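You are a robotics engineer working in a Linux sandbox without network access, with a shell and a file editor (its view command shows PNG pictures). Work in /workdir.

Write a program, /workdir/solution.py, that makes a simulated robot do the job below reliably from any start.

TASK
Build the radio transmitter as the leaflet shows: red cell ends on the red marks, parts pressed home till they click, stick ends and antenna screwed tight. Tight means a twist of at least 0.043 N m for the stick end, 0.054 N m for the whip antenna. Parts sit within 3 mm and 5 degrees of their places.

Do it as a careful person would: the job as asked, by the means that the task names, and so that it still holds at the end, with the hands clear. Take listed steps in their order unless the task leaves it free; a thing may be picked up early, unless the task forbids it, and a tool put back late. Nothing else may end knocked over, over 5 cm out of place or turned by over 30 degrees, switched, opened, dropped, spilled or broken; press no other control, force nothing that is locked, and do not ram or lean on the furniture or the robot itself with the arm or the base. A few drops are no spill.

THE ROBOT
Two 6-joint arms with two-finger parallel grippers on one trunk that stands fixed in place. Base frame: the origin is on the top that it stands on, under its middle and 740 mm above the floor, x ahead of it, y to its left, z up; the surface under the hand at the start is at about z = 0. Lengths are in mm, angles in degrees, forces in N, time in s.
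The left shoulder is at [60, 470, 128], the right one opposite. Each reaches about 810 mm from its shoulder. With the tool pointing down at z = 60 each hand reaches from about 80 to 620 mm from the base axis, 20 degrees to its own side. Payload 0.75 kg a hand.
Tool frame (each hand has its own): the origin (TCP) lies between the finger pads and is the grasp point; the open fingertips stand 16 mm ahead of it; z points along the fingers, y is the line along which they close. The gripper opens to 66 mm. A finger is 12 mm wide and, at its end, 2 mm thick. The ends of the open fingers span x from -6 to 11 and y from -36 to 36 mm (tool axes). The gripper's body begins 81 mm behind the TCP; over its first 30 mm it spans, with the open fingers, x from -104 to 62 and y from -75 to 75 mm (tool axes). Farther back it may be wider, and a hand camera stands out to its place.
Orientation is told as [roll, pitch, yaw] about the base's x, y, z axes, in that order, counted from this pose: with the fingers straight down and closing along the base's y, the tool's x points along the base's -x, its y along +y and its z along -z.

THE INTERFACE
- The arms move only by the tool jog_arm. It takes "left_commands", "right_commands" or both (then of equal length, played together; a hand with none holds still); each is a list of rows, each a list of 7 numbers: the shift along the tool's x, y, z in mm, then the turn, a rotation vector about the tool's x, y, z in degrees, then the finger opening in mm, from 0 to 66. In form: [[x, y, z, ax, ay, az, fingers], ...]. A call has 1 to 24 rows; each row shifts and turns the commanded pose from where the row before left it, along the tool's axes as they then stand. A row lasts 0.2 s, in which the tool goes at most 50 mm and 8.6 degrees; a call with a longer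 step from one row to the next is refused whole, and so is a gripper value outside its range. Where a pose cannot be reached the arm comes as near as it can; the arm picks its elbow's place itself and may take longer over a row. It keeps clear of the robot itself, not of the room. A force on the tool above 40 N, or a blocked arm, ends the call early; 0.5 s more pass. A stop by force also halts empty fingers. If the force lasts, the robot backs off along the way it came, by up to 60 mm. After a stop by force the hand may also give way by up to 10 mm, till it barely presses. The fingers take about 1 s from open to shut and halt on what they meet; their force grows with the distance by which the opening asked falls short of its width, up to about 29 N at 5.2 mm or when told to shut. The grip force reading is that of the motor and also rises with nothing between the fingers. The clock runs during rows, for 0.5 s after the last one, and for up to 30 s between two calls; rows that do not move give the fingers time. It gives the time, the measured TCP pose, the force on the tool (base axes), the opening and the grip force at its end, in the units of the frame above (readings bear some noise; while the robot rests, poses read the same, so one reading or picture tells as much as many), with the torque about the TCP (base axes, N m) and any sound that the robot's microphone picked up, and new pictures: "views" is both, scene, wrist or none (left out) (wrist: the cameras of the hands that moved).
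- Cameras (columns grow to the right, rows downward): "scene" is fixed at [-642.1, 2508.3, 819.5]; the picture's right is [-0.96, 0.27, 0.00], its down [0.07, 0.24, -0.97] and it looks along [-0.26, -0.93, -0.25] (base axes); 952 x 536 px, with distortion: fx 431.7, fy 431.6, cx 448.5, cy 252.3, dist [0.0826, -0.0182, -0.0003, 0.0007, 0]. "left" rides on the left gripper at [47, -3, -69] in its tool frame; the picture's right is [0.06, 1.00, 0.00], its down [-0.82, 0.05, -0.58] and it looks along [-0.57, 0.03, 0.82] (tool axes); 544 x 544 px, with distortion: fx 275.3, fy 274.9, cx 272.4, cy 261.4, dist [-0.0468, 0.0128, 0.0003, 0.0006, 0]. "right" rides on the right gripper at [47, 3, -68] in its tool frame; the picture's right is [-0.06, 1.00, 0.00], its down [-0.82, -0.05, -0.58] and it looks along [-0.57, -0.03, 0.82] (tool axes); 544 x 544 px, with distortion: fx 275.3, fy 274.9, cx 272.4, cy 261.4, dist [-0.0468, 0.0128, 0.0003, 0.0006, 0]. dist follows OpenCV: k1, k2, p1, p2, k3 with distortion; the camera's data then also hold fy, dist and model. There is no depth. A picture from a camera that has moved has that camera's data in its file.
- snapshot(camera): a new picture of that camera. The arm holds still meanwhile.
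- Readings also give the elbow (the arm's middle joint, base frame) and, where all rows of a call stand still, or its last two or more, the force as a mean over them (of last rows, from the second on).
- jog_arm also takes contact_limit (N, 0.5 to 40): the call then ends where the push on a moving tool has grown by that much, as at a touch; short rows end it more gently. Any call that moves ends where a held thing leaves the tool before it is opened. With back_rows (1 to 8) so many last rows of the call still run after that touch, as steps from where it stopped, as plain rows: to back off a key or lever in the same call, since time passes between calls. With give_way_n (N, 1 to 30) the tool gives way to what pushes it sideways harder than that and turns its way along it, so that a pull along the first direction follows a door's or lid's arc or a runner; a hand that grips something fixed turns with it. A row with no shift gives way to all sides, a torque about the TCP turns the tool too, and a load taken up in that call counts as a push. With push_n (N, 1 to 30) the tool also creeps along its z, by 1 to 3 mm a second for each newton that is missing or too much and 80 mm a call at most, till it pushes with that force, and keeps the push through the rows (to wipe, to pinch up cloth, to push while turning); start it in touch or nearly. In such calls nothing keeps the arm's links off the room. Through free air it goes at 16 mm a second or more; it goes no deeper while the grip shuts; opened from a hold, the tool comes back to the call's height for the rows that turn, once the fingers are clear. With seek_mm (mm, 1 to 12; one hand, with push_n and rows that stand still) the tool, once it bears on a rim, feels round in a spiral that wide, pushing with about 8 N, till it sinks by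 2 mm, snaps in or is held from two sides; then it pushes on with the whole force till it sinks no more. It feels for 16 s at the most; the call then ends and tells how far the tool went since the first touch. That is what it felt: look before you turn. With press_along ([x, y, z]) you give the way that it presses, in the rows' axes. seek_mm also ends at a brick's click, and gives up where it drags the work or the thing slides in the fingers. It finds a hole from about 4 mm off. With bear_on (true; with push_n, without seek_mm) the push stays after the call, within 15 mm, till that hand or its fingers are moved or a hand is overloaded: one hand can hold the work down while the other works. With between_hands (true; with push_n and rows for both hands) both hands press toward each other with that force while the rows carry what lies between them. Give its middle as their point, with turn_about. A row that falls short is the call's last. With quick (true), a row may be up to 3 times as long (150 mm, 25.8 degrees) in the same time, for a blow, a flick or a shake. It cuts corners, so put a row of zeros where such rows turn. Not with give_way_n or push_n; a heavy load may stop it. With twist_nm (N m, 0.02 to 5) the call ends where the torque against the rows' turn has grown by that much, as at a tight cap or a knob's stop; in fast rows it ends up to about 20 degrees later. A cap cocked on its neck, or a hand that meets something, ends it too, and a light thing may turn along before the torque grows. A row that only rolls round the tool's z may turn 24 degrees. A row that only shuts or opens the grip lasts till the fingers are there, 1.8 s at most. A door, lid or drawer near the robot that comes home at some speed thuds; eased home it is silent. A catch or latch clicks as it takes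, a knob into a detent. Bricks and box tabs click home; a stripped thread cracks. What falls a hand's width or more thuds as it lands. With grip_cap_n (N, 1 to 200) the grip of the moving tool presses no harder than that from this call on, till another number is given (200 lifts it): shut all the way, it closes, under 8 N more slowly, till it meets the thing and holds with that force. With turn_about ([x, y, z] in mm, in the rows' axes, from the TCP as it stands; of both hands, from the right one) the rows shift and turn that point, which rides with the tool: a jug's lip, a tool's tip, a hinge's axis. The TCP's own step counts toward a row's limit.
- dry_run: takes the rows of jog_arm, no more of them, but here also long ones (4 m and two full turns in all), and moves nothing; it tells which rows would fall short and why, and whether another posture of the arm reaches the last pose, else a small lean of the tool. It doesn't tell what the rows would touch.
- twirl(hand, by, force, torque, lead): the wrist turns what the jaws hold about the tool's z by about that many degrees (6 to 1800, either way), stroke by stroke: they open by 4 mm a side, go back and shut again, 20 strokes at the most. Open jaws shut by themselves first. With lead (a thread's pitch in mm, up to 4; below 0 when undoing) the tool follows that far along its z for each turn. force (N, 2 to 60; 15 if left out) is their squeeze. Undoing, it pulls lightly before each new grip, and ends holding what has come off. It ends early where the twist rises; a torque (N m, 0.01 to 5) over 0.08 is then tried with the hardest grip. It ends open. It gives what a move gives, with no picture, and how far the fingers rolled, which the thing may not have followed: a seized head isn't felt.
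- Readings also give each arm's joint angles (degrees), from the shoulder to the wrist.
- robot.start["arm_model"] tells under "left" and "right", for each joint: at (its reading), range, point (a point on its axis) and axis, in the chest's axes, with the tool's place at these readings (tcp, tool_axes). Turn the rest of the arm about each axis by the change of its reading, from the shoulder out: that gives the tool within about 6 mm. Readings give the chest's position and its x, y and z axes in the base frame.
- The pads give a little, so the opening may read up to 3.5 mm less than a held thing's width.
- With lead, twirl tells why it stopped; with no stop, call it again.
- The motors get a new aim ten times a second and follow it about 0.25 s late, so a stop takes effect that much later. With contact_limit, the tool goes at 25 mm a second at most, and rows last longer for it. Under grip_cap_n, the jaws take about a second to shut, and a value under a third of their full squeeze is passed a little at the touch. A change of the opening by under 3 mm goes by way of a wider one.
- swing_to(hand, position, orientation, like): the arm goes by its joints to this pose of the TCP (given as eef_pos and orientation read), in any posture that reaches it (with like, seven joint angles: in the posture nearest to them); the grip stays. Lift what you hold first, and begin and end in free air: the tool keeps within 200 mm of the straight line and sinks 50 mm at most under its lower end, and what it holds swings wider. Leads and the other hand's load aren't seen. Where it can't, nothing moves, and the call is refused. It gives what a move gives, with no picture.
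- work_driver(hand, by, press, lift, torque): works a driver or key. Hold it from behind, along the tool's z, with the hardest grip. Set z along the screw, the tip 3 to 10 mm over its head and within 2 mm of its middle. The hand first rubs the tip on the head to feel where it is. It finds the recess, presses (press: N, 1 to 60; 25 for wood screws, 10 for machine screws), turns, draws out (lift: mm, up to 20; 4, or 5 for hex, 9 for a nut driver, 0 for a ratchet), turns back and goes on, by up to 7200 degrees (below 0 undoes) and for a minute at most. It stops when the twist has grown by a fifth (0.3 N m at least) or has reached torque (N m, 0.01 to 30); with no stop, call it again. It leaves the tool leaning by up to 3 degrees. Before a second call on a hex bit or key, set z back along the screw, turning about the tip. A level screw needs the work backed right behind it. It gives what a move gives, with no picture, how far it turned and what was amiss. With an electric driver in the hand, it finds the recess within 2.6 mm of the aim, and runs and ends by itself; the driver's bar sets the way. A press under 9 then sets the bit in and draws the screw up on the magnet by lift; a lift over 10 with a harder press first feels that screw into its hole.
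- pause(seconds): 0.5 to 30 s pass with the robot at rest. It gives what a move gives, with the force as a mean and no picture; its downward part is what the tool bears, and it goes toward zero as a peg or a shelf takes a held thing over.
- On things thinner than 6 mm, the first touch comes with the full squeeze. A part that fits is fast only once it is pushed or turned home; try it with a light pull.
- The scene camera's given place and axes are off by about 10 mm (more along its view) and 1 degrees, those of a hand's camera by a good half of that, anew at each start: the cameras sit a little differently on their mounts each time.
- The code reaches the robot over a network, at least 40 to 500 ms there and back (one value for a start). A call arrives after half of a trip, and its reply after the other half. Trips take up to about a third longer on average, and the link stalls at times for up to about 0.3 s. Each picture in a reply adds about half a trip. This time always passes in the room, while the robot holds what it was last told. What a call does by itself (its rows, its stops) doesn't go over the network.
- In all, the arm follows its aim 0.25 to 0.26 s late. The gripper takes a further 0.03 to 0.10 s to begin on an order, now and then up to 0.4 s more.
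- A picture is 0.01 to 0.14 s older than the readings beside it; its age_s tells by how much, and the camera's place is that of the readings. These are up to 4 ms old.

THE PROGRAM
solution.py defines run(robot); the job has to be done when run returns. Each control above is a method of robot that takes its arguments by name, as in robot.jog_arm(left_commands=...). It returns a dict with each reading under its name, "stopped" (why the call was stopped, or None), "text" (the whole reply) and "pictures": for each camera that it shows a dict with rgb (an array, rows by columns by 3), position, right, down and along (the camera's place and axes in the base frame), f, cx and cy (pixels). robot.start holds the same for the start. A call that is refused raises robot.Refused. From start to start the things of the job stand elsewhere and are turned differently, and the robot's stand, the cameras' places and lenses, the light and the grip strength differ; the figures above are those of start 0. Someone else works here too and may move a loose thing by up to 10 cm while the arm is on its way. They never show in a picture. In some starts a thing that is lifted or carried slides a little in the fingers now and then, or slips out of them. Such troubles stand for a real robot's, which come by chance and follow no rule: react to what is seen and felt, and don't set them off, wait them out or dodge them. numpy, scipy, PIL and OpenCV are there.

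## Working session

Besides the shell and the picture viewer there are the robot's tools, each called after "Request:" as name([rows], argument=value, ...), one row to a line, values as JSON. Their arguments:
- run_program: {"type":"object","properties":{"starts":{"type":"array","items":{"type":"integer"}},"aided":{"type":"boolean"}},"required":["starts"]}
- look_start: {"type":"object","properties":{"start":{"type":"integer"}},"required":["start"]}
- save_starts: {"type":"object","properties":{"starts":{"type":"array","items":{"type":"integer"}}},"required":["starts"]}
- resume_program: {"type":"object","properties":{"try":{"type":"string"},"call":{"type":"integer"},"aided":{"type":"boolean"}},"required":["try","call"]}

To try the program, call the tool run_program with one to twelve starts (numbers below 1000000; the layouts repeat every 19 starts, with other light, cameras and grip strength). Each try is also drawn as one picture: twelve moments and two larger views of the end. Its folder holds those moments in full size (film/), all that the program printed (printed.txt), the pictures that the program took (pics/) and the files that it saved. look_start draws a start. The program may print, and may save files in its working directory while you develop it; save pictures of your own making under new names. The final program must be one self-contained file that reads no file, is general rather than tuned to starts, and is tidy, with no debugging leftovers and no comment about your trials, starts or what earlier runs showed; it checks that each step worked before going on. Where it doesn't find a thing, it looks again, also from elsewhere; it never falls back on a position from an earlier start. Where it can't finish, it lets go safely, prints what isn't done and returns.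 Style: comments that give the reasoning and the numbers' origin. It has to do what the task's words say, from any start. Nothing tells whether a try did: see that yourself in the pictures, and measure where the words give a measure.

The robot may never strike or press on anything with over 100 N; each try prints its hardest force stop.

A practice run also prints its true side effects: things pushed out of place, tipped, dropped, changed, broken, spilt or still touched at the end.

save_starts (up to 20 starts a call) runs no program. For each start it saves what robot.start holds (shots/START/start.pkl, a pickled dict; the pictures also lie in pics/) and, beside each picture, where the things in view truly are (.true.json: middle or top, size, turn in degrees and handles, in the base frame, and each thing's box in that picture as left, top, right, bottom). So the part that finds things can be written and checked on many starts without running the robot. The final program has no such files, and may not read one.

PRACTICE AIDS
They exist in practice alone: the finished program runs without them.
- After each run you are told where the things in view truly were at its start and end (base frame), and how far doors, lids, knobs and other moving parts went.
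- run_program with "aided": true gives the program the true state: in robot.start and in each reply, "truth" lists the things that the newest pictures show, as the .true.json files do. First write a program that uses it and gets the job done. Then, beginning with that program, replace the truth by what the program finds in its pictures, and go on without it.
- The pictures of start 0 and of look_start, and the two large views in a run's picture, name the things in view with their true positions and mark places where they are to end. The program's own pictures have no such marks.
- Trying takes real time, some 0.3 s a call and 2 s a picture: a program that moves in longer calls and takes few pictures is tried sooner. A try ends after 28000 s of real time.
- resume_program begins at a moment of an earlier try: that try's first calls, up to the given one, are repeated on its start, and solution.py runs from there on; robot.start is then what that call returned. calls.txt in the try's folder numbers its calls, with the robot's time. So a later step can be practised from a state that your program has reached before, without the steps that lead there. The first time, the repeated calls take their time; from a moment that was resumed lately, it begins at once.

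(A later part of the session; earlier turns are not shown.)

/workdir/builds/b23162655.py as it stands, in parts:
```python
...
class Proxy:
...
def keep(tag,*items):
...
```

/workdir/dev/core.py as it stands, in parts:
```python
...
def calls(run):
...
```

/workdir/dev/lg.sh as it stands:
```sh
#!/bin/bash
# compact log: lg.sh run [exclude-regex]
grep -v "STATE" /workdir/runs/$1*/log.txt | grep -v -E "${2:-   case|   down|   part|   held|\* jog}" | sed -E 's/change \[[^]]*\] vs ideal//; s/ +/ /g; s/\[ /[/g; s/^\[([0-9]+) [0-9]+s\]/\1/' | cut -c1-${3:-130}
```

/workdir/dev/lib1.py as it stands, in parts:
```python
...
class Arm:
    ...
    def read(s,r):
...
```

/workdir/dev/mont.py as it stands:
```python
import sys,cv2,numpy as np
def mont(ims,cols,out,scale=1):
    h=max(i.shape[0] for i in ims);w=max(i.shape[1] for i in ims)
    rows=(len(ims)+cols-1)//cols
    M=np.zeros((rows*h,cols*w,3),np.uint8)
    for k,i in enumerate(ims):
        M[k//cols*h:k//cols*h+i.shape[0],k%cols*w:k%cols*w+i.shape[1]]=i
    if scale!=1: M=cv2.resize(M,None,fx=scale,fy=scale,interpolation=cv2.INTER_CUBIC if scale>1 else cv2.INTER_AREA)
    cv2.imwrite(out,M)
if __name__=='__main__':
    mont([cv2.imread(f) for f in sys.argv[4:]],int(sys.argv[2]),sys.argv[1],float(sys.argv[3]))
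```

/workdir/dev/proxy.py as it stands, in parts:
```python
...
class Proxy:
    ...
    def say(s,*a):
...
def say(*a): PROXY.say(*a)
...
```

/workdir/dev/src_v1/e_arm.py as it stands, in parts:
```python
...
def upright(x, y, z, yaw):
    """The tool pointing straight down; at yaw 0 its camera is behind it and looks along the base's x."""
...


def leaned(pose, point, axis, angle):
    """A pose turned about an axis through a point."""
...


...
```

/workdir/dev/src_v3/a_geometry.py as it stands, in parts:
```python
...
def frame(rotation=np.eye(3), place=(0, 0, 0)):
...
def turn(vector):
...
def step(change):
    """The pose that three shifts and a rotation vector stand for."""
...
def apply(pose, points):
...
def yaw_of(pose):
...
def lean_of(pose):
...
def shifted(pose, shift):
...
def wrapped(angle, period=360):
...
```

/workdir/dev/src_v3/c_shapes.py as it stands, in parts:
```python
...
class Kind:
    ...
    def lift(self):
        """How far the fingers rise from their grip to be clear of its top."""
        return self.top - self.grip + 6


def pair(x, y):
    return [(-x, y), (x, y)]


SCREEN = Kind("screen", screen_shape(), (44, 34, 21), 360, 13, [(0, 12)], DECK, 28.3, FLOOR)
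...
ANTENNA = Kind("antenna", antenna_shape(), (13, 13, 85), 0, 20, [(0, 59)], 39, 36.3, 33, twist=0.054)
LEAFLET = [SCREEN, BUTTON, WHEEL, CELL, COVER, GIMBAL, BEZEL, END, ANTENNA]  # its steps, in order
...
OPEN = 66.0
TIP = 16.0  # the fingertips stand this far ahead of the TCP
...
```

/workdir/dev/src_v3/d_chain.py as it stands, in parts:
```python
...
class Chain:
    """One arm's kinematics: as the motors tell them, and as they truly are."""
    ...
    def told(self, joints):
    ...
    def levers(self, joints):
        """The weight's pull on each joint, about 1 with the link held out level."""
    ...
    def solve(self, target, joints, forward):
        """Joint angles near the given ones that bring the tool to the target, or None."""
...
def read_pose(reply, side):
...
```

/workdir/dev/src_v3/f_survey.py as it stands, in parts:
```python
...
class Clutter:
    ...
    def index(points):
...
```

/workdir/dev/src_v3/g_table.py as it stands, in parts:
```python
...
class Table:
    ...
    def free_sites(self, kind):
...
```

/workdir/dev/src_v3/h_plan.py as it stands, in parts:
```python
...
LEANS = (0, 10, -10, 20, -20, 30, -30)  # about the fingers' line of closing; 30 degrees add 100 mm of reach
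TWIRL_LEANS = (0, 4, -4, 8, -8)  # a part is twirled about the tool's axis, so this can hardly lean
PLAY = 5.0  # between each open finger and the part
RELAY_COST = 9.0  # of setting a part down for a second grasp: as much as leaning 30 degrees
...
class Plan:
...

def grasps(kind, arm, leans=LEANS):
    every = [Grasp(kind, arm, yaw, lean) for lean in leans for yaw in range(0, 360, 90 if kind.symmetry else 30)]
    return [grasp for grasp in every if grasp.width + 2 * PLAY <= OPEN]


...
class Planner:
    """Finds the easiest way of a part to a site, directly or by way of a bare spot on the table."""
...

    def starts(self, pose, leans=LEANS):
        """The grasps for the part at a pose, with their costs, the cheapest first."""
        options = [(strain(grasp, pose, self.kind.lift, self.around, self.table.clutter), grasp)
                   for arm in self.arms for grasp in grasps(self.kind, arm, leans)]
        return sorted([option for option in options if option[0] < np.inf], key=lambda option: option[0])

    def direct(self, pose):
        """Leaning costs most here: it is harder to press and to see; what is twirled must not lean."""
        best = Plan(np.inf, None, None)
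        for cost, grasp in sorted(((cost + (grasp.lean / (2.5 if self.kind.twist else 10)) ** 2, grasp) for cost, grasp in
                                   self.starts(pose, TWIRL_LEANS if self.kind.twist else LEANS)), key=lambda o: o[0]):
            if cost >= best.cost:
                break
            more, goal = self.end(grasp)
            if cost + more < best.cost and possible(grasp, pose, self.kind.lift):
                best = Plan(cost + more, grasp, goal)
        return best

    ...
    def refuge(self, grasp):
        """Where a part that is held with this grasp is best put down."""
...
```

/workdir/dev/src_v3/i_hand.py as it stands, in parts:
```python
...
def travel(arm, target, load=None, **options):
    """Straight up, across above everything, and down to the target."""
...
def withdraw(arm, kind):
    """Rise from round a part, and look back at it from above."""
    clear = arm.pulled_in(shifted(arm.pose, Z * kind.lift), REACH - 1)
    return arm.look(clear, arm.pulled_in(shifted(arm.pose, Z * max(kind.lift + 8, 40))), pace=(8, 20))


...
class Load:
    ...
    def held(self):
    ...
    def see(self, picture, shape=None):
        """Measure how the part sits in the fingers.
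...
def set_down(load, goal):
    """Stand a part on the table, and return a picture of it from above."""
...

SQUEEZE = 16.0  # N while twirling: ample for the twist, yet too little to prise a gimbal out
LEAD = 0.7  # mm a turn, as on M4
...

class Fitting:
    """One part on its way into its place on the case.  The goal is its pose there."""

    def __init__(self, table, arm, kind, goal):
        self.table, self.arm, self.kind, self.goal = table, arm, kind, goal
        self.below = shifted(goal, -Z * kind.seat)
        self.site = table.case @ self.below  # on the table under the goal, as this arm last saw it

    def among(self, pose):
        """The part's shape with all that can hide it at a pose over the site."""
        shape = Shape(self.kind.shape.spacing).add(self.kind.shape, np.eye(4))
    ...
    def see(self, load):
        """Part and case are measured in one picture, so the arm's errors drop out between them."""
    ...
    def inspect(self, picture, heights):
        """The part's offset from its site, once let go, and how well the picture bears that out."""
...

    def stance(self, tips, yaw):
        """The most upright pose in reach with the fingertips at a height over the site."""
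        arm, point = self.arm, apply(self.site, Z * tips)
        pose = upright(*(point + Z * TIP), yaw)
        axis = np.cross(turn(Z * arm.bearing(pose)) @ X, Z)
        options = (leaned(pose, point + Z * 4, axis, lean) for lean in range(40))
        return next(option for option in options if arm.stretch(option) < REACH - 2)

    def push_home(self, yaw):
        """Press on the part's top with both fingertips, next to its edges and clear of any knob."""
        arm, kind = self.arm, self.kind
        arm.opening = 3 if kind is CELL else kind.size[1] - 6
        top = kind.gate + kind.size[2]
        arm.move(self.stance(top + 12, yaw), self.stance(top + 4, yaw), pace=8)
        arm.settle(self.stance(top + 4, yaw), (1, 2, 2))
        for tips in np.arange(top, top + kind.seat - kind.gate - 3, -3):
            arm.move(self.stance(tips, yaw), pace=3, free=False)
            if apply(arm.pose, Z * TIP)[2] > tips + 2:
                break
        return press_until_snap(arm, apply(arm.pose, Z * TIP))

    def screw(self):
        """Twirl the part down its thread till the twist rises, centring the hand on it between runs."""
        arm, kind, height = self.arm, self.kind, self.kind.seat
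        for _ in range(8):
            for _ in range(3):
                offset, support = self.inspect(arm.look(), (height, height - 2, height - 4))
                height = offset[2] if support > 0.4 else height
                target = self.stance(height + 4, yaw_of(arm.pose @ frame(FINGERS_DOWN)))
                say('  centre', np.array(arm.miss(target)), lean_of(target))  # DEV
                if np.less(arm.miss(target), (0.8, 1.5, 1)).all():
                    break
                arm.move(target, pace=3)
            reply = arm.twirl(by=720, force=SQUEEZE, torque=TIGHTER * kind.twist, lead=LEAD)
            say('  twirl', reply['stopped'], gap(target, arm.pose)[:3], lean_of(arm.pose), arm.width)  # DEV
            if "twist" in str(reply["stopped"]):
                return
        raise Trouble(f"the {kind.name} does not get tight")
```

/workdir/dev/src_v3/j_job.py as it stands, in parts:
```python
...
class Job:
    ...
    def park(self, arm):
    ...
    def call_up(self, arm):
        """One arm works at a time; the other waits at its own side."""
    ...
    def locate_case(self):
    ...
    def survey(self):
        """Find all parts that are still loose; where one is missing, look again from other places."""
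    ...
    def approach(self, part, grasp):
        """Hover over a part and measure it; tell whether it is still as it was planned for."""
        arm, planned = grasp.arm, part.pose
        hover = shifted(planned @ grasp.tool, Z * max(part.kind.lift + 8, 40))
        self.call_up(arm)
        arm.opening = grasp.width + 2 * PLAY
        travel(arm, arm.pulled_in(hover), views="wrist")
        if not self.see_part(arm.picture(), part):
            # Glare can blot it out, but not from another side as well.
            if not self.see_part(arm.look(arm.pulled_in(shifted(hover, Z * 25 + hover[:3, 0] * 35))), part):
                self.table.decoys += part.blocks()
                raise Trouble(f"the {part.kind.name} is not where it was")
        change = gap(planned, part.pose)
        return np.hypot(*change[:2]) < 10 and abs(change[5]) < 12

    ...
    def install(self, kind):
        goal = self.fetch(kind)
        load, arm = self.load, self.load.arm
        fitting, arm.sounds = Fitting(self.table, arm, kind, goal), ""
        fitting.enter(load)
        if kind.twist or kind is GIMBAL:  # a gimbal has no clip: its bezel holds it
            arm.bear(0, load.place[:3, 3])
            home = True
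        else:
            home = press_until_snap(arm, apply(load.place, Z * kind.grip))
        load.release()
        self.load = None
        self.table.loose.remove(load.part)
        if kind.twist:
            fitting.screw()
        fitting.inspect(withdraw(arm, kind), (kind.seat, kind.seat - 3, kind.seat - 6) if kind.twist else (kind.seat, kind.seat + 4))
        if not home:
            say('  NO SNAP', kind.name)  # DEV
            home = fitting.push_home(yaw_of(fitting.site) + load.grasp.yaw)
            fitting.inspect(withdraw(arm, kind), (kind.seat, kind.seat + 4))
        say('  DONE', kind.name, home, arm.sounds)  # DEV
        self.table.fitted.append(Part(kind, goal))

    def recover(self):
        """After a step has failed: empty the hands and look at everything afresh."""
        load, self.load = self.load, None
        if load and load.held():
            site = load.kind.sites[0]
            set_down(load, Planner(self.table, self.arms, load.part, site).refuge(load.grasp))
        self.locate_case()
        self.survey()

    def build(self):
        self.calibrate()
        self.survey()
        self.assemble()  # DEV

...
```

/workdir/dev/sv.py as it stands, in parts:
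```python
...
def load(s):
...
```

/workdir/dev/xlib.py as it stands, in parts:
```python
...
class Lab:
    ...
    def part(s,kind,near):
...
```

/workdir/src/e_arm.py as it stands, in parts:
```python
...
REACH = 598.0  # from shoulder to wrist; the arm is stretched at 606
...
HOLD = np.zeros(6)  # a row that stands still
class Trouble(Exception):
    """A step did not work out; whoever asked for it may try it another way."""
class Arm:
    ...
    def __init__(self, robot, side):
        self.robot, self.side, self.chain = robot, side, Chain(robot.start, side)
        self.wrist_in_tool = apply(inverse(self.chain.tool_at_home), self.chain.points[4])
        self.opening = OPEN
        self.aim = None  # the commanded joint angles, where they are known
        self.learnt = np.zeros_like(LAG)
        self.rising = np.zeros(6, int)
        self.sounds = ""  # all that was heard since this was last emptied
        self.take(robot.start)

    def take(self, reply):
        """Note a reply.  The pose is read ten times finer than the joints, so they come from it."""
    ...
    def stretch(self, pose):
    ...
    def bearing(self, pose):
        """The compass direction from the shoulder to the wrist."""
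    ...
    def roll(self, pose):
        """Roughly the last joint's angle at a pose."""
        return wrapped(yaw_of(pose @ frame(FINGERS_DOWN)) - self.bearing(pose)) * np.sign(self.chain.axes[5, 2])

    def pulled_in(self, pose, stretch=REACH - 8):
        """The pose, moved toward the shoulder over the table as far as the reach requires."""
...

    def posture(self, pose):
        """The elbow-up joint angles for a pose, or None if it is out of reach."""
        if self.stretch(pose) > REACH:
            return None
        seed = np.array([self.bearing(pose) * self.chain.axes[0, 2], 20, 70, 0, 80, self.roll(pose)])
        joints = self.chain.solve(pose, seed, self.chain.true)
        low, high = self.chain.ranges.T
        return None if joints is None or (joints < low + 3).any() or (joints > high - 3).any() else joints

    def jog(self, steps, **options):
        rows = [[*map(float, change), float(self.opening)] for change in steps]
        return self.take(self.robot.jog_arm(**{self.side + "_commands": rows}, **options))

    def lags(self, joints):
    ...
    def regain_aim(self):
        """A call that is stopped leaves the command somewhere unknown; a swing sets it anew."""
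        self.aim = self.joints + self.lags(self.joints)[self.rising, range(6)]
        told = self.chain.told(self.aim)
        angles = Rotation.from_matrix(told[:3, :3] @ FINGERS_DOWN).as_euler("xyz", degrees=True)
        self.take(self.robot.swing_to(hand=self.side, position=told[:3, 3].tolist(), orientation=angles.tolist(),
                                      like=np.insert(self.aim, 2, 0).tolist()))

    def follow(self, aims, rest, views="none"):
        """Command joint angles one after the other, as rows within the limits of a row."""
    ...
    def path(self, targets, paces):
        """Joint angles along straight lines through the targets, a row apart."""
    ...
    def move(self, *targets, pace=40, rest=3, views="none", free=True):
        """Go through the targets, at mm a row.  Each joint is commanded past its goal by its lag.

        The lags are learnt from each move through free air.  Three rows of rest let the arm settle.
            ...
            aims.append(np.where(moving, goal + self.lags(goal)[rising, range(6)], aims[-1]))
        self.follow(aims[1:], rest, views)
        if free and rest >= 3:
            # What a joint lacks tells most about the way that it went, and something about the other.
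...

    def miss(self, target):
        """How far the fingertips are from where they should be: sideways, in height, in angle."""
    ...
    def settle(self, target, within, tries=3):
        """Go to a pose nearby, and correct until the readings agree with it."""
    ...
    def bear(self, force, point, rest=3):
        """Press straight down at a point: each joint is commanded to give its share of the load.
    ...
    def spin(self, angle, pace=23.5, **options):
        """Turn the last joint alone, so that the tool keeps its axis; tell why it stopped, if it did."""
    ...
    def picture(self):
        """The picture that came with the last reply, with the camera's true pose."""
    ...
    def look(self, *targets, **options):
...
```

View /workdir/tmp/a.png

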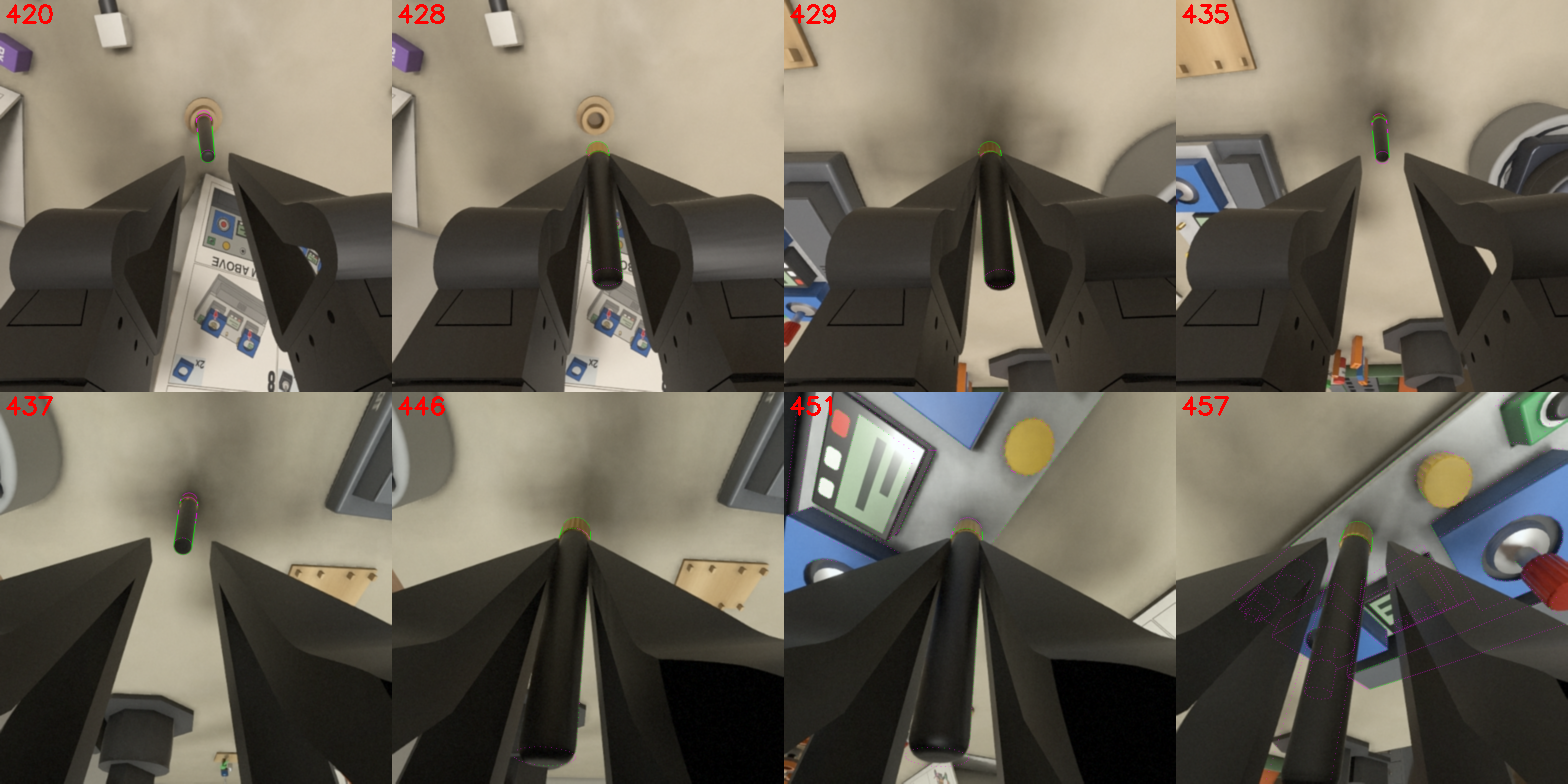

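```bash
cd /workdir; cat > tmp/q.py <<'E'
import sys;sys.path.insert(0,'dev')
from core import *
C=calls('runs/021_start0')
for n,name,kw,r in C:
    if 437<=n:
        s='left'
        print(n,name,len(kw.get('left_commands',[])),r['clock'],r[s+'_joint angles'],r[s+'_eef_pos'],r[s+'_orientation'],r[s+'_width'],r[s+'_ft_torque'],r['stopped'])
print(C[0][3].keys())
st=pickle.load(open('shots/0/start.pkl','rb'))
print(st['arm_model']['left'])
E
python tmp/q.py; bash dev/lg.sh 021 "zzzz" 190 | tail -42 | head -28
```

```text
437 jog_arm 16 1062.1 [80.3, 36.0, 0.0, 59.4, -0.4, 87.2, -14.1] [147.9, -36.8, 108.1] [-0.3, 2.5, -94.4] 23.2 [-0.06, 0.01, 0.0] None
438 jog_arm 4 1063.5 [80.3, 36.0, 0.0, 59.4, -0.2, 86.4, -14.1] [147.4, -39.6, 108.2] [-0.3, 1.7, -94.4] 23.2 [0.09, -0.03, -0.01] None
439 jog_arm 4 1064.9 [80.3, 35.9, 0.0, 60.2, -0.2, 85.9, -14.2] [147.7, -38.0, 104.5] [-0.3, 2.0, -94.4] 23.2 [0.08, 0.02, 0.02] None
440 jog_arm 12 1067.9 [80.1, 38.9, 0.0, 68.6, -0.6, 74.7, -13.8] [149.7, -35.6, 34.1] [0.0, 2.2, -94.0] 23.2 [0.12, 0.0, 0.01] None
441 jog_arm 4 1069.3 [80.4, 39.3, 0.0, 68.6, -0.5, 74.6, -13.8] [147.6, -35.3, 30.6] [-0.1, 2.5, -94.3] 23.2 [0.0, -0.05, -0.01] None
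442 jog_arm 4 1070.7 [80.4, 39.3, 0.0, 68.5, -0.1, 74.1, -14.0] [146.4, -38.2, 31.3] [-0.4, 1.8, -94.4] 23.2 [0.06, 0.0, 0.0] None
443 jog_arm 4 1072.0 [80.2, 39.1, 0.0, 68.6, -0.3, 74.8, -14.2] [148.1, -34.8, 32.7] [-0.3, 2.4, -94.5] 23.2 [-0.09, 0.01, 0.02] None
444 jog_arm 4 1073.4 [80.2, 39.2, 0.0, 68.1, -0.3, 74.2, -14.1] [148.8, -39.0, 33.5] [-0.1, 1.5, -94.4] 23.2 [-0.1, 0.0, 0.02] None
445 jog_arm 1 1074.4 [80.2, 39.3, 0.0, 68.1, -0.3, 74.2, -14.1] [148.8, -39.2, 33.6] [-0.1, 1.5, -94.4] 10.7 [0.02, 0.03, 0.01] None
446 jog_arm 13 1077.6 [80.4, 35.8, 0.0, 59.2, -0.4, 86.7, -14.0] [147.3, -39.2, 110.5] [-0.1, 1.7, -94.4] 10.7 [-0.12, 0.02, 0.02] None
447 jog_arm 12 1080.6 [52.8, 41.3, 0.0, 52.6, -0.7, 89.3, -14.2] [382.8, 48.1, 94.3] [-0.1, 3.2, -67.0] 10.7 [0.08, 0.11, -0.02] None
448 jog_arm 6 1082.5 [53.0, 41.7, 0.0, 55.0, -0.9, 86.7, -13.9] [381.6, 48.3, 77.8] [0.0, 3.5, -66.9] 10.7 [0.05, 0.06, 0.0] None
449 jog_arm 7 1084.7 [53.0, 42.4, 0.0, 55.3, -1.1, 86.2, -14.0] [381.7, 48.6, 70.1] [0.1, 3.9, -67.1] 10.7 [0.02, 0.04, -0.02] None
450 jog_arm 5 1086.3 [53.0, 42.3, 0.0, 55.6, -1.1, 85.8, -14.1] [382.3, 48.7, 68.9] [0.1, 3.8, -67.2] 10.7 [0.19, 0.12, 0.03] None
451 jog_arm 1 1087.1 [53.0, 42.3, 0.0, 55.7, -1.1, 85.8, -14.1] [382.3, 48.7, 68.9] [0.1, 3.8, -67.2] 10.7 [0.19, 0.13, -0.02] None
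452 jog_arm 6 1089.1 [53.0, 42.3, 0.0, 55.5, -1.0, 85.9, -14.1] [382.0, 48.7, 69.3] [0.1, 3.9, -67.2] 10.7 [-0.08, -0.06, 0.03] None
453 jog_arm 1 1090.3 [53.0, 42.3, 0.0, 55.4, -1.1, 86.1, -14.1] [381.5, 48.6, 70.4] [0.1, 3.9, -67.2] 11.0 [-0.12, -0.03, -0.01] None
454 jog_arm 1 1091.1 [53.0, 42.3, 0.0, 55.6, -1.1, 85.9, -14.1] [382.0, 48.6, 69.6] [0.1, 3.8, -67.2] 11.0 [0.13, 0.02, 0.01] None
455 jog_arm 12 1094.3 [53.0, 42.3, 0.0, 55.9, -1.4, 86.1, -175.3] [381.0, 51.4, 67.9] [-1.7, -4.3, 131.7] 11.2 [0.04, 0.07, 0.06] None
456 jog_arm 1 1095.3 [53.1, 42.3, 0.0, 56.1, -1.3, 85.4, -175.5] [381.8, 49.4, 66.5] [-1.6, -3.7, 131.4] 23.0 [0.06, 0.02, -0.01] None
457 jog_arm 2 1096.2 [53.1, 42.3, 0.0, 56.2, -1.3, 85.3, -175.5] [381.1, 49.2, 66.2] [-1.6, -3.8, 131.3] 23.0 [0.08, 0.03, -0.02] None
dict_keys(['stopped', 'text', 'clock', 'left_eef_pos', 'left_orientation', 'left_contact_force', 'left_mean force', 'left_ft_torque', 'left_width', 'left_gripper_force', 'left_joint angles', 'left_elbow', 'right_eef_pos', 'right_orientation', 'right_contact_force', 'right_mean force', 'right_ft_torque', 'right_width', 'right_gripper_force', 'right_joint angles', 'right_elbow', "left joints allow a turn about the tool's z of", 'chest position', 'chest axes', 'truth', 'pictures', 'arm_model'])
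{'at': [52.66, 21.16, 0.0, 62.88, -0.02, 96.85, 52.6], 'range': [[-175.0, 175.0], [-104.0, 70.0], [0.0, 0.0], [2.0, 178.0], [-175.0, 175.0], [-105.0, 126.0], [-175.0, 175.0]], 'point': [[60.0, 470.0, -48.0], [60.0, 470.0, 0.0], [60.0, 470.0, 0.0], [159.4, 339.8, 258.3], [280.0, 181.6, 279.1], [340.4, 102.5, 289.5], [339.4, 103.9, 184.7]], 'axis': [[0.0, 0.0, -1.0], [0.795, 0.6066, 0.0], [0.0, 0.0, 0.0], [0.795, 0.6066, 0.0], [-0.6033, 0.7907, -0.1038], [0.795, 0.6066, 0.0004], [0.0091, -0.0126, 0.9999]], 'slides': [False, False, False, False, False, False, False], 'tcp': [338.6, 105.1, 89.7], 'tool_axes': [[-1.0, 0.0001, 0.0083], [0.0002, 0.9999, 0.0126], [-0.0083, 0.0126, -0.9999]]}
435 part 0.65 29.25 [-0.6 0.92 -0.05 0.01 0. 0. ]
435 PLAN antenna [149.75 -43.83] left 300 0 0.00 [0. 59.] 90.00
437 part 0.65 35.96 [-0.37 0.15 -0.05 -0.01 -0.04 0. ]
444 down [3. 1.28 0.69]
446 held 0.74 72.08 [-1.56 2.58 -1.08 -1.05 -0.4 -0. ] w 10.70
447 held 0.75 72.56 [-1.64 2.75 -0.79 -1.47 -0.68 -0.01] w 10.70
447 case 0.57 302.15 [-0.07 -0.54 0.57 0.07 0.04 -0.02]
447 seen offset [1.03 -0.43 59.27 -0.42 -0.22 0.11]
448 held 0.80 77.44 [-1.61 2.74 -0.8 -1.43 -0.69 -0.02] w 10.70
448 case 0.52 239.52 [0.14 0.15 0.19 0.2 0.23 0.16]
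448 seen offset [-0.25 -0.18 43. -0.26 -0.04 0.03]
449 peck [-0.23 0.29 35.28 0.14 0.04 -0.17]
450 lower to 31.50 [0.4 0.35 34.08 0.06 -0.01 -0.27] F [-0.8 -0.1 11.4]
451 held 0.57 54.69 [-1.55 2.45 -0.88 -1.44 -0.46 -0.02] w 10.70
451 case 0.53 215.27 [0.72 0.66 0.02 0.21 -0.02 -0.61]
451 seen offset [-0.22 1.26 34.16 0.3 0.22 0.34]
451 ENTERED antenna 0 34.22
453 gripped 11.00 12.60 [1. -2.44 72.42] [-0.12 -0.03 -0.01] [-3.4 4.1 -1.1]
455 * jog_arm None ['left hand out of reach, approached as far as the arm can: row 11 (row 11: joint 6 at its end (1 is at the shoulder); short by 2.0 mm and 13.0 degrees)']
455 stroke 0 None -161.11 [0.35 0.26 69.98] 2.59 11.20 [0.04 0.07 0.06] [-0.6 4.5 6.2] 
456 opened [1.26 -1.71 68.66] [0.06 0.02 -0.01] [1.3 -1.1 1.1]
457 * jog_arm None ['left hand out of reach, approached as far as the arm can: row 1 (row 1: joint 6 at its end (1 is at the shoulder); short by 1.0 mm and 15.0 degrees)']
457 case 0.40 146.62 [-0.17 3.31 0.41 -0.04 -0.03 -1.19]
457 LEFT AT antenna 0.26 40.86 [-0.75 -0.83 35.34 -0.05 1.05 -0. ]
457 centre [3.15 2.33 2.11] 0.00
457 Traceback (most recent call last):
 File "/workdir/builds/b23162655.py", line 1839, in run
 screw(f,load);job.load=None;job.table.loose.remove(load.part)
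```

```bash
cd /workdir; cat > dev/aims.py <<'E'
from core import *
def track(run):
    """per call: side, aim joints (None if unknown), measured joints"""
    C=calls(run);st=C[0][3];out=[]
    if 'arm_model' not in st: return out
    base=pickle.load(open('/workdir/shots/0/start.pkl','rb'))
    st2=dict(st);st2['pictures']=base['pictures']
    ch={s:Chain(st2,s) for s in('left','right')};cmd={s:None for s in ch};J={}
    for n,name,kw,r in C:
        for s in ch:
            rows=kw.get(s+'_commands');path=[]
            if name=='swing_to' and kw['hand']==s: cmd[s]=frame(Rotation.from_euler('xyz',kw['orientation'],degrees=True).as_matrix()@FINGERS_DOWN,kw['position'])
            elif rows:
                if cmd[s] is not None:
                    for row in rows: cmd[s]=cmd[s]@step(np.array(row[:6]));path.append(cmd[s])
                if r['stopped'] or 'out of reach' in r['text']: cmd[s]=None
            elif name=='twirl' and kw['hand']==s: cmd[s]=None
            else: continue
            rough=np.array(r[s+'_joint angles'])[JOINTS];j=ch[s].solve(read_pose(r,s),rough,ch[s].told)
            if j is None: continue
            a=None if cmd[s] is None else ch[s].solve(cmd[s],j,ch[s].told)
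            out.append(dict(n=n,side=s,aim=a,j=j,prev=J.get(s),rows=rows,w=r[s+'_width'],g=r[s+'_gripper_force'],lev=ch[s].levers(j),F=r[s+'_contact_force'],chain=ch[s],clock=r['clock']));J[s]=j
    return out
if __name__=='__main__':
    run=glob.glob('/workdir/runs/'+sys.argv[1]+'*')[0]
    for d in track(run):
        if int(sys.argv[2])<=d['n']<=int(sys.argv[3]) and d['aim'] is not None and d['prev'] is not None:
            print(d['n'],d['side'][0],len(d['rows'] or []),'lag',' '.join('%5.2f'%x for x in d['aim']-d['j']),' moved',' '.join('%6.2f'%x for x in d['j']-d['prev']),'w',d['w'])
E
cd dev; python aims.py 021 330 457
```

```text
394 r 0 lag -0.20 -0.34  0.09  0.15  0.14 -0.39  moved   0.00   0.06   0.11   0.03  -0.03  -0.00 w 24.2
395 r 7 lag -0.05 -0.57 -0.09  0.05 -0.08 -0.32  moved  -0.14   0.21   0.22   0.11   0.12 -126.20 w 24.2
396 r 5 lag  0.07 -3.22  0.20  0.15 -0.17 -0.20  moved   0.23  -0.11  -1.80  -0.26   0.62   0.07 w 24.2
397 r 4 lag  0.08 -2.90  0.46  0.19 -0.25 -0.05  moved  -0.01  -0.62   1.12   0.13  -0.44  -0.02 w 24.2
398 r 1 lag  0.06 -2.87  0.49  0.16 -0.39 -0.06  moved   0.01  -0.03  -0.03   0.03   0.15   0.01 w 13.0
399 r 1 lag  0.09 -2.81  0.58  0.16 -0.40 -0.03  moved  -0.03  -0.06   0.07  -0.00  -0.01  -0.03 w 13.0
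400 r 22 lag  0.03 -2.16 -0.30  0.02 -0.00  0.62  moved   0.05  -0.65   0.89   0.17  -0.40 319.36 w 13.0
401 r 1 lag  0.03 -2.13 -0.37  0.02  0.03  0.62  moved   0.00  -0.04   0.07   0.00  -0.03   0.00 w 23.8
402 r 15 lag  0.03 -2.02 -0.27  0.03  0.03 -0.50  moved   0.00  -0.10  -0.12  -0.04   0.00 -318.21 w 23.8
403 r 4 lag  0.10 -0.51  0.48 -0.07 -0.47 -0.12  moved   0.03   0.08   0.89  -0.02  -0.42  -0.39 w 23.8
404 r 4 lag  0.10 -0.49  0.24  0.12 -0.43  0.31  moved   0.01  -0.01   0.23  -0.32  -0.21   0.04 w 23.8
405 r 1 lag  0.09 -0.73  0.26 -0.06 -0.36 -0.08  moved   0.01   0.24  -0.02   0.18  -0.07   0.39 w 13.0
406 r 1 lag  0.09 -0.47  0.59 -0.06 -0.56 -0.08  moved   0.00   0.00   0.01   0.00  -0.02  -0.00 w 13.0
409 r 0 lag  0.07 -0.50 -0.02  0.09 -0.04  0.17  moved   0.02   0.04   0.45  -0.02  -0.27   0.01 w 24.2
410 r 3 lag  0.02 -0.55 -0.26  0.20 -0.03 -0.16  moved   0.05   0.04   0.26  -0.09  -0.05 -37.62 w 24.2
411 r 5 lag -0.24 -2.78 -0.42  0.29 -0.07 -0.39  moved  -0.08  -0.60  -0.98   0.09   0.69  -0.06 w 24.2
412 r 1 lag -0.12 -2.69 -0.18  0.20 -0.37 -0.17  moved  -0.12  -0.09  -0.24   0.09   0.30  -0.22 w 13.0
413 r 1 lag -0.12 -0.32  0.10  0.14  0.00 -0.16  moved   0.00  -0.07   0.45   0.06  -0.51  -0.01 w 13.1
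417 r 0 lag -0.21 -0.39  0.08  0.17 -0.13  0.07  moved  -0.01   0.00   0.31   0.06  -0.18   0.07 w 24.0
418 r 8 lag -0.09 -2.49 -0.91 -0.11  0.22  0.06  moved  -0.11  -0.91  -6.29   0.16   7.05   0.01 w 24.0
419 r 24 lag -0.12 -0.68 -0.21  0.10 -0.18  0.13  moved -26.41  -4.91   8.73  -0.45  -3.41 113.48 w 23.0
420 r 3 lag -0.10 -0.69 -0.21  0.10 -0.16  0.15  moved  -0.02   0.01   0.00  -0.00  -0.01  -0.02 w 23.0
421 r 4 lag  0.05 -0.54  0.45  0.09 -0.56 -0.08  moved   0.24   0.04   1.24   0.01  -1.38   0.22 w 23.0
422 r 12 lag -0.13 -0.31  0.05  0.08 -0.34 -0.19  moved  -0.08   2.74   8.49   0.01 -11.33  -0.21 w 23.0
423 r 4 lag  0.03 -0.18 -0.54  0.01  0.01 -0.17  moved   0.09   0.24  -0.07  -0.03  -0.67  -0.01 w 23.0
424 r 4 lag -0.25 -0.45 -0.46  0.07 -0.09 -0.11  moved   0.02   0.40  -0.08  -0.05   0.59  -0.06 w 23.0
425 r 4 lag -0.25 -2.61  0.04  0.07 -0.22 -0.05  moved  -0.06  -0.07   0.15  -0.01  -0.17  -0.06 w 23.0
426 r 4 lag -0.20 -2.65 -0.49  0.17 -0.26  0.00  moved  -0.06  -0.06  -0.18  -0.10   0.04   0.36 w 23.0
427 r 1 lag -0.20 -2.71 -0.20  0.07 -0.38 -0.07  moved   0.00   0.06  -0.29   0.10   0.12   0.08 w 10.7
428 r 13 lag -0.12 -2.71 -0.61 -0.02  0.04 -0.26  moved  -0.13  -3.15  -9.53   0.09  12.77   0.19 w 10.7
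429 r 18 lag  0.21 -0.28  0.29 -0.07 -0.29  0.08  moved  45.78 -13.26  34.09  -0.47 -19.99 -14.95 w 10.7
430 r 6 lag  0.25 -0.13 -0.08 -0.07  0.02  0.49  moved   0.01   1.14   1.85   0.00  -2.99   0.00 w 10.7
431 r 5 lag  0.21 -0.21 -0.69 -0.16 -0.21  0.14  moved   0.09   0.51  -0.08   0.09  -0.12   0.65 w 10.7
432 r 5 lag  0.20 -0.01  0.19 -0.06 -0.46 -0.11  moved   0.01   0.12   0.07  -0.09  -0.31  -0.05 w 10.7
433 r 6 lag  0.09 -1.21 -0.29  0.06  0.03  0.37  moved  -0.00   0.03  -0.07  -0.01   0.04  -0.10 w 10.7
434 r 1 lag  0.10 -1.20 -0.29  0.03  0.02 -0.01  moved  -0.01  -0.01  -0.01   0.03   0.01   0.38 w 22.7
435 r 13 lag -0.09 -2.34 -0.60  0.11 -0.04 -0.05  moved  -0.03  -5.43  -7.51  -0.07  13.24   0.04 w 22.7
436 r 12 lag -0.15 -0.94 -0.71 -0.09  0.14 -0.11  moved -53.54 -43.06  32.36   0.88   8.81  10.81 w 22.7
```

```bash
cd /workdir; for r in runs/01[0-7]*; do echo $r $(wc -l < $r/calls.txt) $(python -c "
import pickle;f=open('$r/calls.pkl','rb');print(pickle.load(f)[0])") $(ls $r | grep -c state); done; cd dev; python aims.py 015 100 160
```

```text
runs/010_start0 94 63 1
runs/011_start0 81 70 0
runs/012_start0 116 70 0
runs/013_start0 161 63 0
runs/014_start0 31 31 0
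runs/015_start0 322 31 13
runs/016_start0 372 322 2
runs/017_start0 119 0 0
runs/017_start3 119 0 0
```

```bash
cd /workdir; ls src dev/aims.py dev/x8.py; grep -n "def spin" -A 14 src/e_arm.py; ls runs | tail -3
```

```text
dev/aims.py
dev/x8.py

src:
a_geometry.py
b_vision.py
c_shapes.py
d_chain.py
e_arm.py
f_survey.py
g_table.py
h_plan.py
i_hand.py
j_job.py
164:    def spin(self, angle, pace=23.5, **options):
165-        """Turn the last joint alone, so that the tool keeps its axis; tell why it stopped, if it did."""
166-        if self.aim is None:
167-            self.regain_aim()
168-        rows, aim, self.aim = int(abs(angle) / pace) + 1, self.aim, None
169-        stopped = self.jog([np.r_[0, 0, 0, Z * angle / rows]] * rows + [HOLD], **options)["stopped"]
170-        self.aim, self.rising[5] = None if stopped else aim + angle * np.eye(6)[5], angle > 0
171-        return stopped
172-
173-    def grip(self, opening, **options):
174-        self.opening = min(opening, OPEN)
175-        self.jog([HOLD], **options)
176-
177-    def picture(self):
178-        """The picture that came with the last reply, with the camera's true pose."""
019_start37
020_start0
021_start0
```

```bash
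cd /workdir; python - <<'E'
def sub(p,a,b,new,incl=False):
    s=open(p).read();i=s.index(a);j=s.index(b,i) if b else len(s);open(p,'w').write(s[:i]+new+s[j:])
def rep(p,a,b):
    s=open(p).read();assert s.count(a)==1,(p,a,s.count(a));open(p,'w').write(s.replace(a,b))
p='src/e_arm.py'
sub(p,'    def spin(self','    def picture(self','''    def spin(self, roll, pace=23.5, **options):
        """Set the fingers, then turn the last joint alone; tell whether that was stopped."""
        if self.aim is None:
            self.regain_aim()
        aim, self.aim = self.aim, None
        angle = roll - self.clockwise * aim[5]
        rows = int(abs(angle) / pace) + 1
        if self.jog([HOLD] + [np.r_[0, 0, 0, Z * angle / rows]] * rows + [HOLD], **options)["stopped"]:
            self.regain_aim()  # at once, as the arm sags without the lead on its command
            return True
        self.aim, self.rising[5] = np.r_[aim[:5], self.clockwise * roll], self.clockwise * angle > 0
        return False

    def grip(self, opening, squeeze=200):
        self.opening = min(opening, OPEN)
        self.jog([HOLD], grip_cap_n=squeeze)

''')
rep(p,'''        self.opening = OPEN
        self.aim = None  #''','''        self.clockwise = -np.sign(self.chain.axes[5, 2])  # the last joint's sense; the arms mirror each other
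        self.opening = OPEN
        self.aim = None  #''')
rep(p,'''        return wrapped(yaw_of(pose @ frame(FINGERS_DOWN)) - self.bearing(pose)) * np.sign(self.chain.axes[5, 2])
''','''        return self.clockwise * wrapped(self.bearing(pose) - yaw_of(pose @ frame(FINGERS_DOWN)))
''')
rep(p,'''    def posture(self, pose):''','''    def leaned_out(self, pose):
        """The pose, with its fingertips kept and its wrist leaned toward the shoulder as the reach requires."""
        axis = np.cross(turn(Z * self.bearing(pose)) @ X, Z)
        options = (leaned(pose, apply(pose, Z * (TIP - 4)), axis, lean) for lean in np.arange(0, 40, 0.5))
        return next((option for option in options if self.stretch(option) < REACH - 1), pose)

    def posture(self, pose):''')
rep(p,'''    def jog(self, steps, **options):
        rows = [[*map(float, change), float(self.opening)] for change in steps]
        return self.take(self.robot.jog_arm(**{self.side + "_commands": rows}, **options))
''','''    def call(self, control, **arguments):
        try:
            return self.take(control(**arguments))
        except self.robot.Refused as refusal:
            self.aim = None
            raise Trouble(f"a move of the {self.side} arm was refused: {refusal}") from None

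    def jog(self, steps, **options):
        rows = [[*map(float, change), float(self.opening)] for change in steps]
        return self.call(self.robot.jog_arm, **{self.side + "_commands": rows}, **options)
''')
rep(p,'''        self.take(self.robot.swing_to(hand=self.side, position=told[:3, 3].tolist(), orientation=angles.tolist(),
                                      like=np.insert(self.aim, 2, 0).tolist()))
''','''        self.call(self.robot.swing_to, hand=self.side, position=told[:3, 3].tolist(), orientation=angles.tolist(),
                  like=np.insert(self.aim, 2, 0).tolist())
''')
rep(p,'''        self.follow(aims[1:], rest, views)
''','''        before = self.joints  # DEV
        self.follow(aims[1:], rest, views)
        keep('move', self.side, dict(aims=np.array(aims), before=before, joints=self.joints, goal=goal, rising=self.rising, turned_at=turned_at, free=free, rest=rest, levers=self.chain.levers(goal), learnt=self.learnt, miss=self.miss(targets[-1]), width=self.width, opening=self.opening), None, None, None)  # DEV
''')
p='src/i_hand.py'
rep(p,'''    clear = arm.pulled_in(shifted(arm.pose, Z * kind.lift), REACH - 1)
    return arm.look(clear, arm.pulled_in(shifted(arm.pose, Z * max(kind.lift + 8, 40))), pace=(8, 20))
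''','''    rises = kind.lift / 2, kind.lift, kind.hover
    return arm.look(*(arm.leaned_out(shifted(arm.pose, Z * rise)) for rise in rises), pace=(8, 10, 20))
''')
sub(p,'SQUEEZE = 16.0','\n\nclass Fitting','''STROKE = 160.0  # the last joint turns this far each way for a screw; its stops are at 175
# The pads slip at about 0.006 N m for each N of squeeze.  A screw is run down with so light a grip
# that the jolt at its end cannot turn the case, and only then tightened, slowly and with a firm one.
LIGHT_GRIP, SNUG, FIRM_GRIP = 10.0, 0.035, 24.0
TIGHTER = 1.4  # the twist asked for over the twist needed
''')
sub(p,'    def stance(self','    def push_home','''    def stance(self, tips, yaw):
        """The most upright pose in reach with the fingertips at a height over the site."""
        return self.arm.leaned_out(upright(*apply(self.site, Z * (tips + TIP)), yaw))

''')
sub(p,'    def screw(self',None,'''    def screw(self):
        """Come down round the part and turn it, stroke by stroke, till the twist rises."""
        arm, kind, height, snug = self.arm, self.kind, self.kind.seat + 1, False
        arm.opening, yaw = kind.size[0] + 2 * PLAY, arm.bearing(self.stance(height, 0)) + STROKE
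        hover = self.stance(height + kind.grip + kind.hover, yaw)
        travel(arm, hover, views="wrist")
        self.inspect(arm.picture(), (height, height - 3))
        arm.settle(self.stance(height + kind.grip + kind.hover, yaw), (2, 4, 2))
        arm.move(*(self.stance(height + kind.grip + rise, yaw) for rise in (kind.lift, kind.lift / 2, 0)), pace=8)
        for stroke in range(14):
            arm.opening = kind.size[0] + 2 * PLAY
            arm.spin(-STROKE, views="wrist")
            offset, support = self.inspect(arm.picture(), (height, height - 1.5))
            height = offset[2] if support > 0.5 else height
            target = self.stance(height + kind.grip, yaw)
            say('  centre', np.array(arm.miss(target)), lean_of(target))  # DEV
            arm.settle(target, (1.2, 2.5, 1.5), 2)
            arm.grip(0, FIRM_GRIP if snug else LIGHT_GRIP)
            arm.bear(2, apply(arm.pose, Z * TIP), rest=0)
            say('  gripped', arm.width, arm.reply[arm.side + '_gripper_force'], np.array(arm.miss(target)))  # DEV
            if abs(arm.width - kind.size[0]) > 4:
                raise Trouble(f"the {kind.name} is not on its stud")
            if not snug:  # the thread is six turns long, so seven strokes should do
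                snug = arm.spin(STROKE, 16, twist_nm=SNUG) or stroke > 6
            elif arm.spin(60 - STROKE, 3, twist_nm=TIGHTER * kind.twist):
                say('  TIGHT', stroke, arm.joints[5] * arm.clockwise + STROKE, np.array(arm.reply[arm.side + '_ft_torque']), arm.sounds)  # DEV
                arm.grip(kind.size[0] + 2 * PLAY)
                return
            else:
                snug = False
            say('  stroke', stroke, snug, arm.joints[5] * arm.clockwise + STROKE, np.array(arm.miss(target)), np.array(arm.reply[arm.side + '_ft_torque']), arm.sounds)  # DEV
        raise Trouble(f"the {kind.name} does not get tight")


''')
p='src/c_shapes.py'
rep(p,'''        return self.top - self.grip + 6
''','''        return self.top - self.grip + 6

    @property
    def hover(self):
        """How far they rise for the camera to see all of it."""
        return max(self.lift + 8, 40)
''')
p='src/h_plan.py'
rep(p,'''TWIRL_LEANS = (0, 4, -4, 8, -8)  # a part is twirled about the tool's axis, so this can hardly lean
''','')
rep(p,'''def grasps(kind, arm, leans=LEANS):
''','''def grasps(kind, arm):
    leans = LEANS[:5] if kind is ANTENNA else LEANS  # or its top would touch the camera
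''')
rep(p,'def starts(self, pose, leans=LEANS):','def starts(self, pose):')
rep(p,'grasps(self.kind, arm, leans)]','grasps(self.kind, arm)]')
sub(p,'        """Leaning costs most here','            if cost >= best.cost','''        """Leaning costs most here: it makes it harder to press and to see."""
        best = Plan(np.inf, None, None)
        options = [(cost + (grasp.lean / 10) ** 2, grasp) for cost, grasp in self.starts(pose)]
        for cost, grasp in sorted(options, key=lambda option: option[0]):
''')
p='src/j_job.py'
rep(p,'Z * max(part.kind.lift + 8, 40))','Z * part.kind.hover)')
sub(p,'        if kind.twist:\n            fitting.screw()','        if not home','''        fitting.inspect(withdraw(arm, kind), (kind.seat, kind.seat + 4))
        if kind.twist:  # the arm that can stand straightest over it
            arm = fitting.arm = min(self.arms, key=lambda one: max(one.stretch(upright(*fitting.site[:2, 3], 80, 0)), 585) - (one is arm))
            self.call_up(arm)
            fitting.screw()
            fitting.inspect(withdraw(arm, kind), (kind.seat - 2, kind.seat - 4))
''')
s=open(p).read().rstrip()+'''

    def finish(self):
        """Leave the hands empty and clear, and tell what is not done."""
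        if self.load and self.load.held():
            self.put_down()
        for arm in self.arms:
            arm.grip(max(arm.opening, arm.width + 2 * PLAY))
            self.park(arm)
        missing = [kind.name for kind in LEAFLET for _ in self.table.free_sites(kind)]
        print("Not fitted: " + ", ".join(missing) + "." if missing else "The transmitter is built.")


def run(robot):
    job = Job(robot)
    for stage in job.build, job.finish:
        try:
            stage()
        except Trouble as trouble:
            print(f"Giving up: {trouble}.")
'''
open(p,'w').write(s)
sub(p,'    def recover(self','    def build(self','''    def put_down(self):
        load, self.load = self.load, None
        set_down(load, Planner(self.table, self.arms, load.part, load.kind.sites[0]).refuge(load.grasp))

    def recover(self):
        """After a step has failed: empty the hands and look at everything afresh."""
        if self.load and self.load.held():
            self.put_down()
        self.load = None
        self.locate_case()
        self.survey()

''')
E
cat > dev/full.py <<'E'
import traceback
_run=run
def run(robot):
    robot=Proxy(robot)
    try: _run(robot)
    except Exception: say(traceback.format_exc());raise
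    say('END')
E
bash dev/build.sh dev/full.py; cat dev/t8.py | head -40
```

```text
from core import *
from lay import things
KIND={k.name:k for k in LEAFLET};KIND['end']=END
def table_from_truth(T):
    t=Table()
    for x in T:
        if 'case' in x['name']: t.case=level(*x['centre'][:2],0,x['yaw'])@level(0,-6)
        elif x['name'] in NAMES: t.loose.append(Part(KIND[NAMES[x['name']]],level(*x['centre'][:2],5*('ant' in x['name']),x['yaw'])))
    return t
class R: pass
if __name__=='__main__':
  for s in map(int,sys.argv[1:]):
    r=R();r.start=pickle.load(open(f'/workdir/shots/{s}/start.pkl','rb'));arms=[Arm(r,k) for k in('left','right')];t=table_from_truth(things(s));o=[];t0=time.time()
    for kind in LEAFLET:
        sites=list(kind.sites)
        while sites and (ps:=[p for p in t.loose if p.kind is kind]):
            plan,p,site=min(((Planner(t,arms,p,site).best(),p,site) for p in ps for site in sites),key=lambda x:x[0].cost)
            if plan.cost==np.inf: o.append(kind.name[:3]+':NONE');t.loose.remove(p);sites.remove(site);continue
            o.append('%s:%s%d%s(%.0f)'%(kind.name[:3],plan.grasp.arm.side[0],plan.grasp.lean,'>%d,%d'%tuple(plan.goal[:2,3]) if plan.relay else '',plan.cost))
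            if plan.relay: p.pose=plan.goal
            else: t.loose.remove(p);sites.remove(site);t.fitted.append(Part(kind,plan.goal))
    print(s,'%.0fs'%(time.time()-t0),' '.join(o))
```

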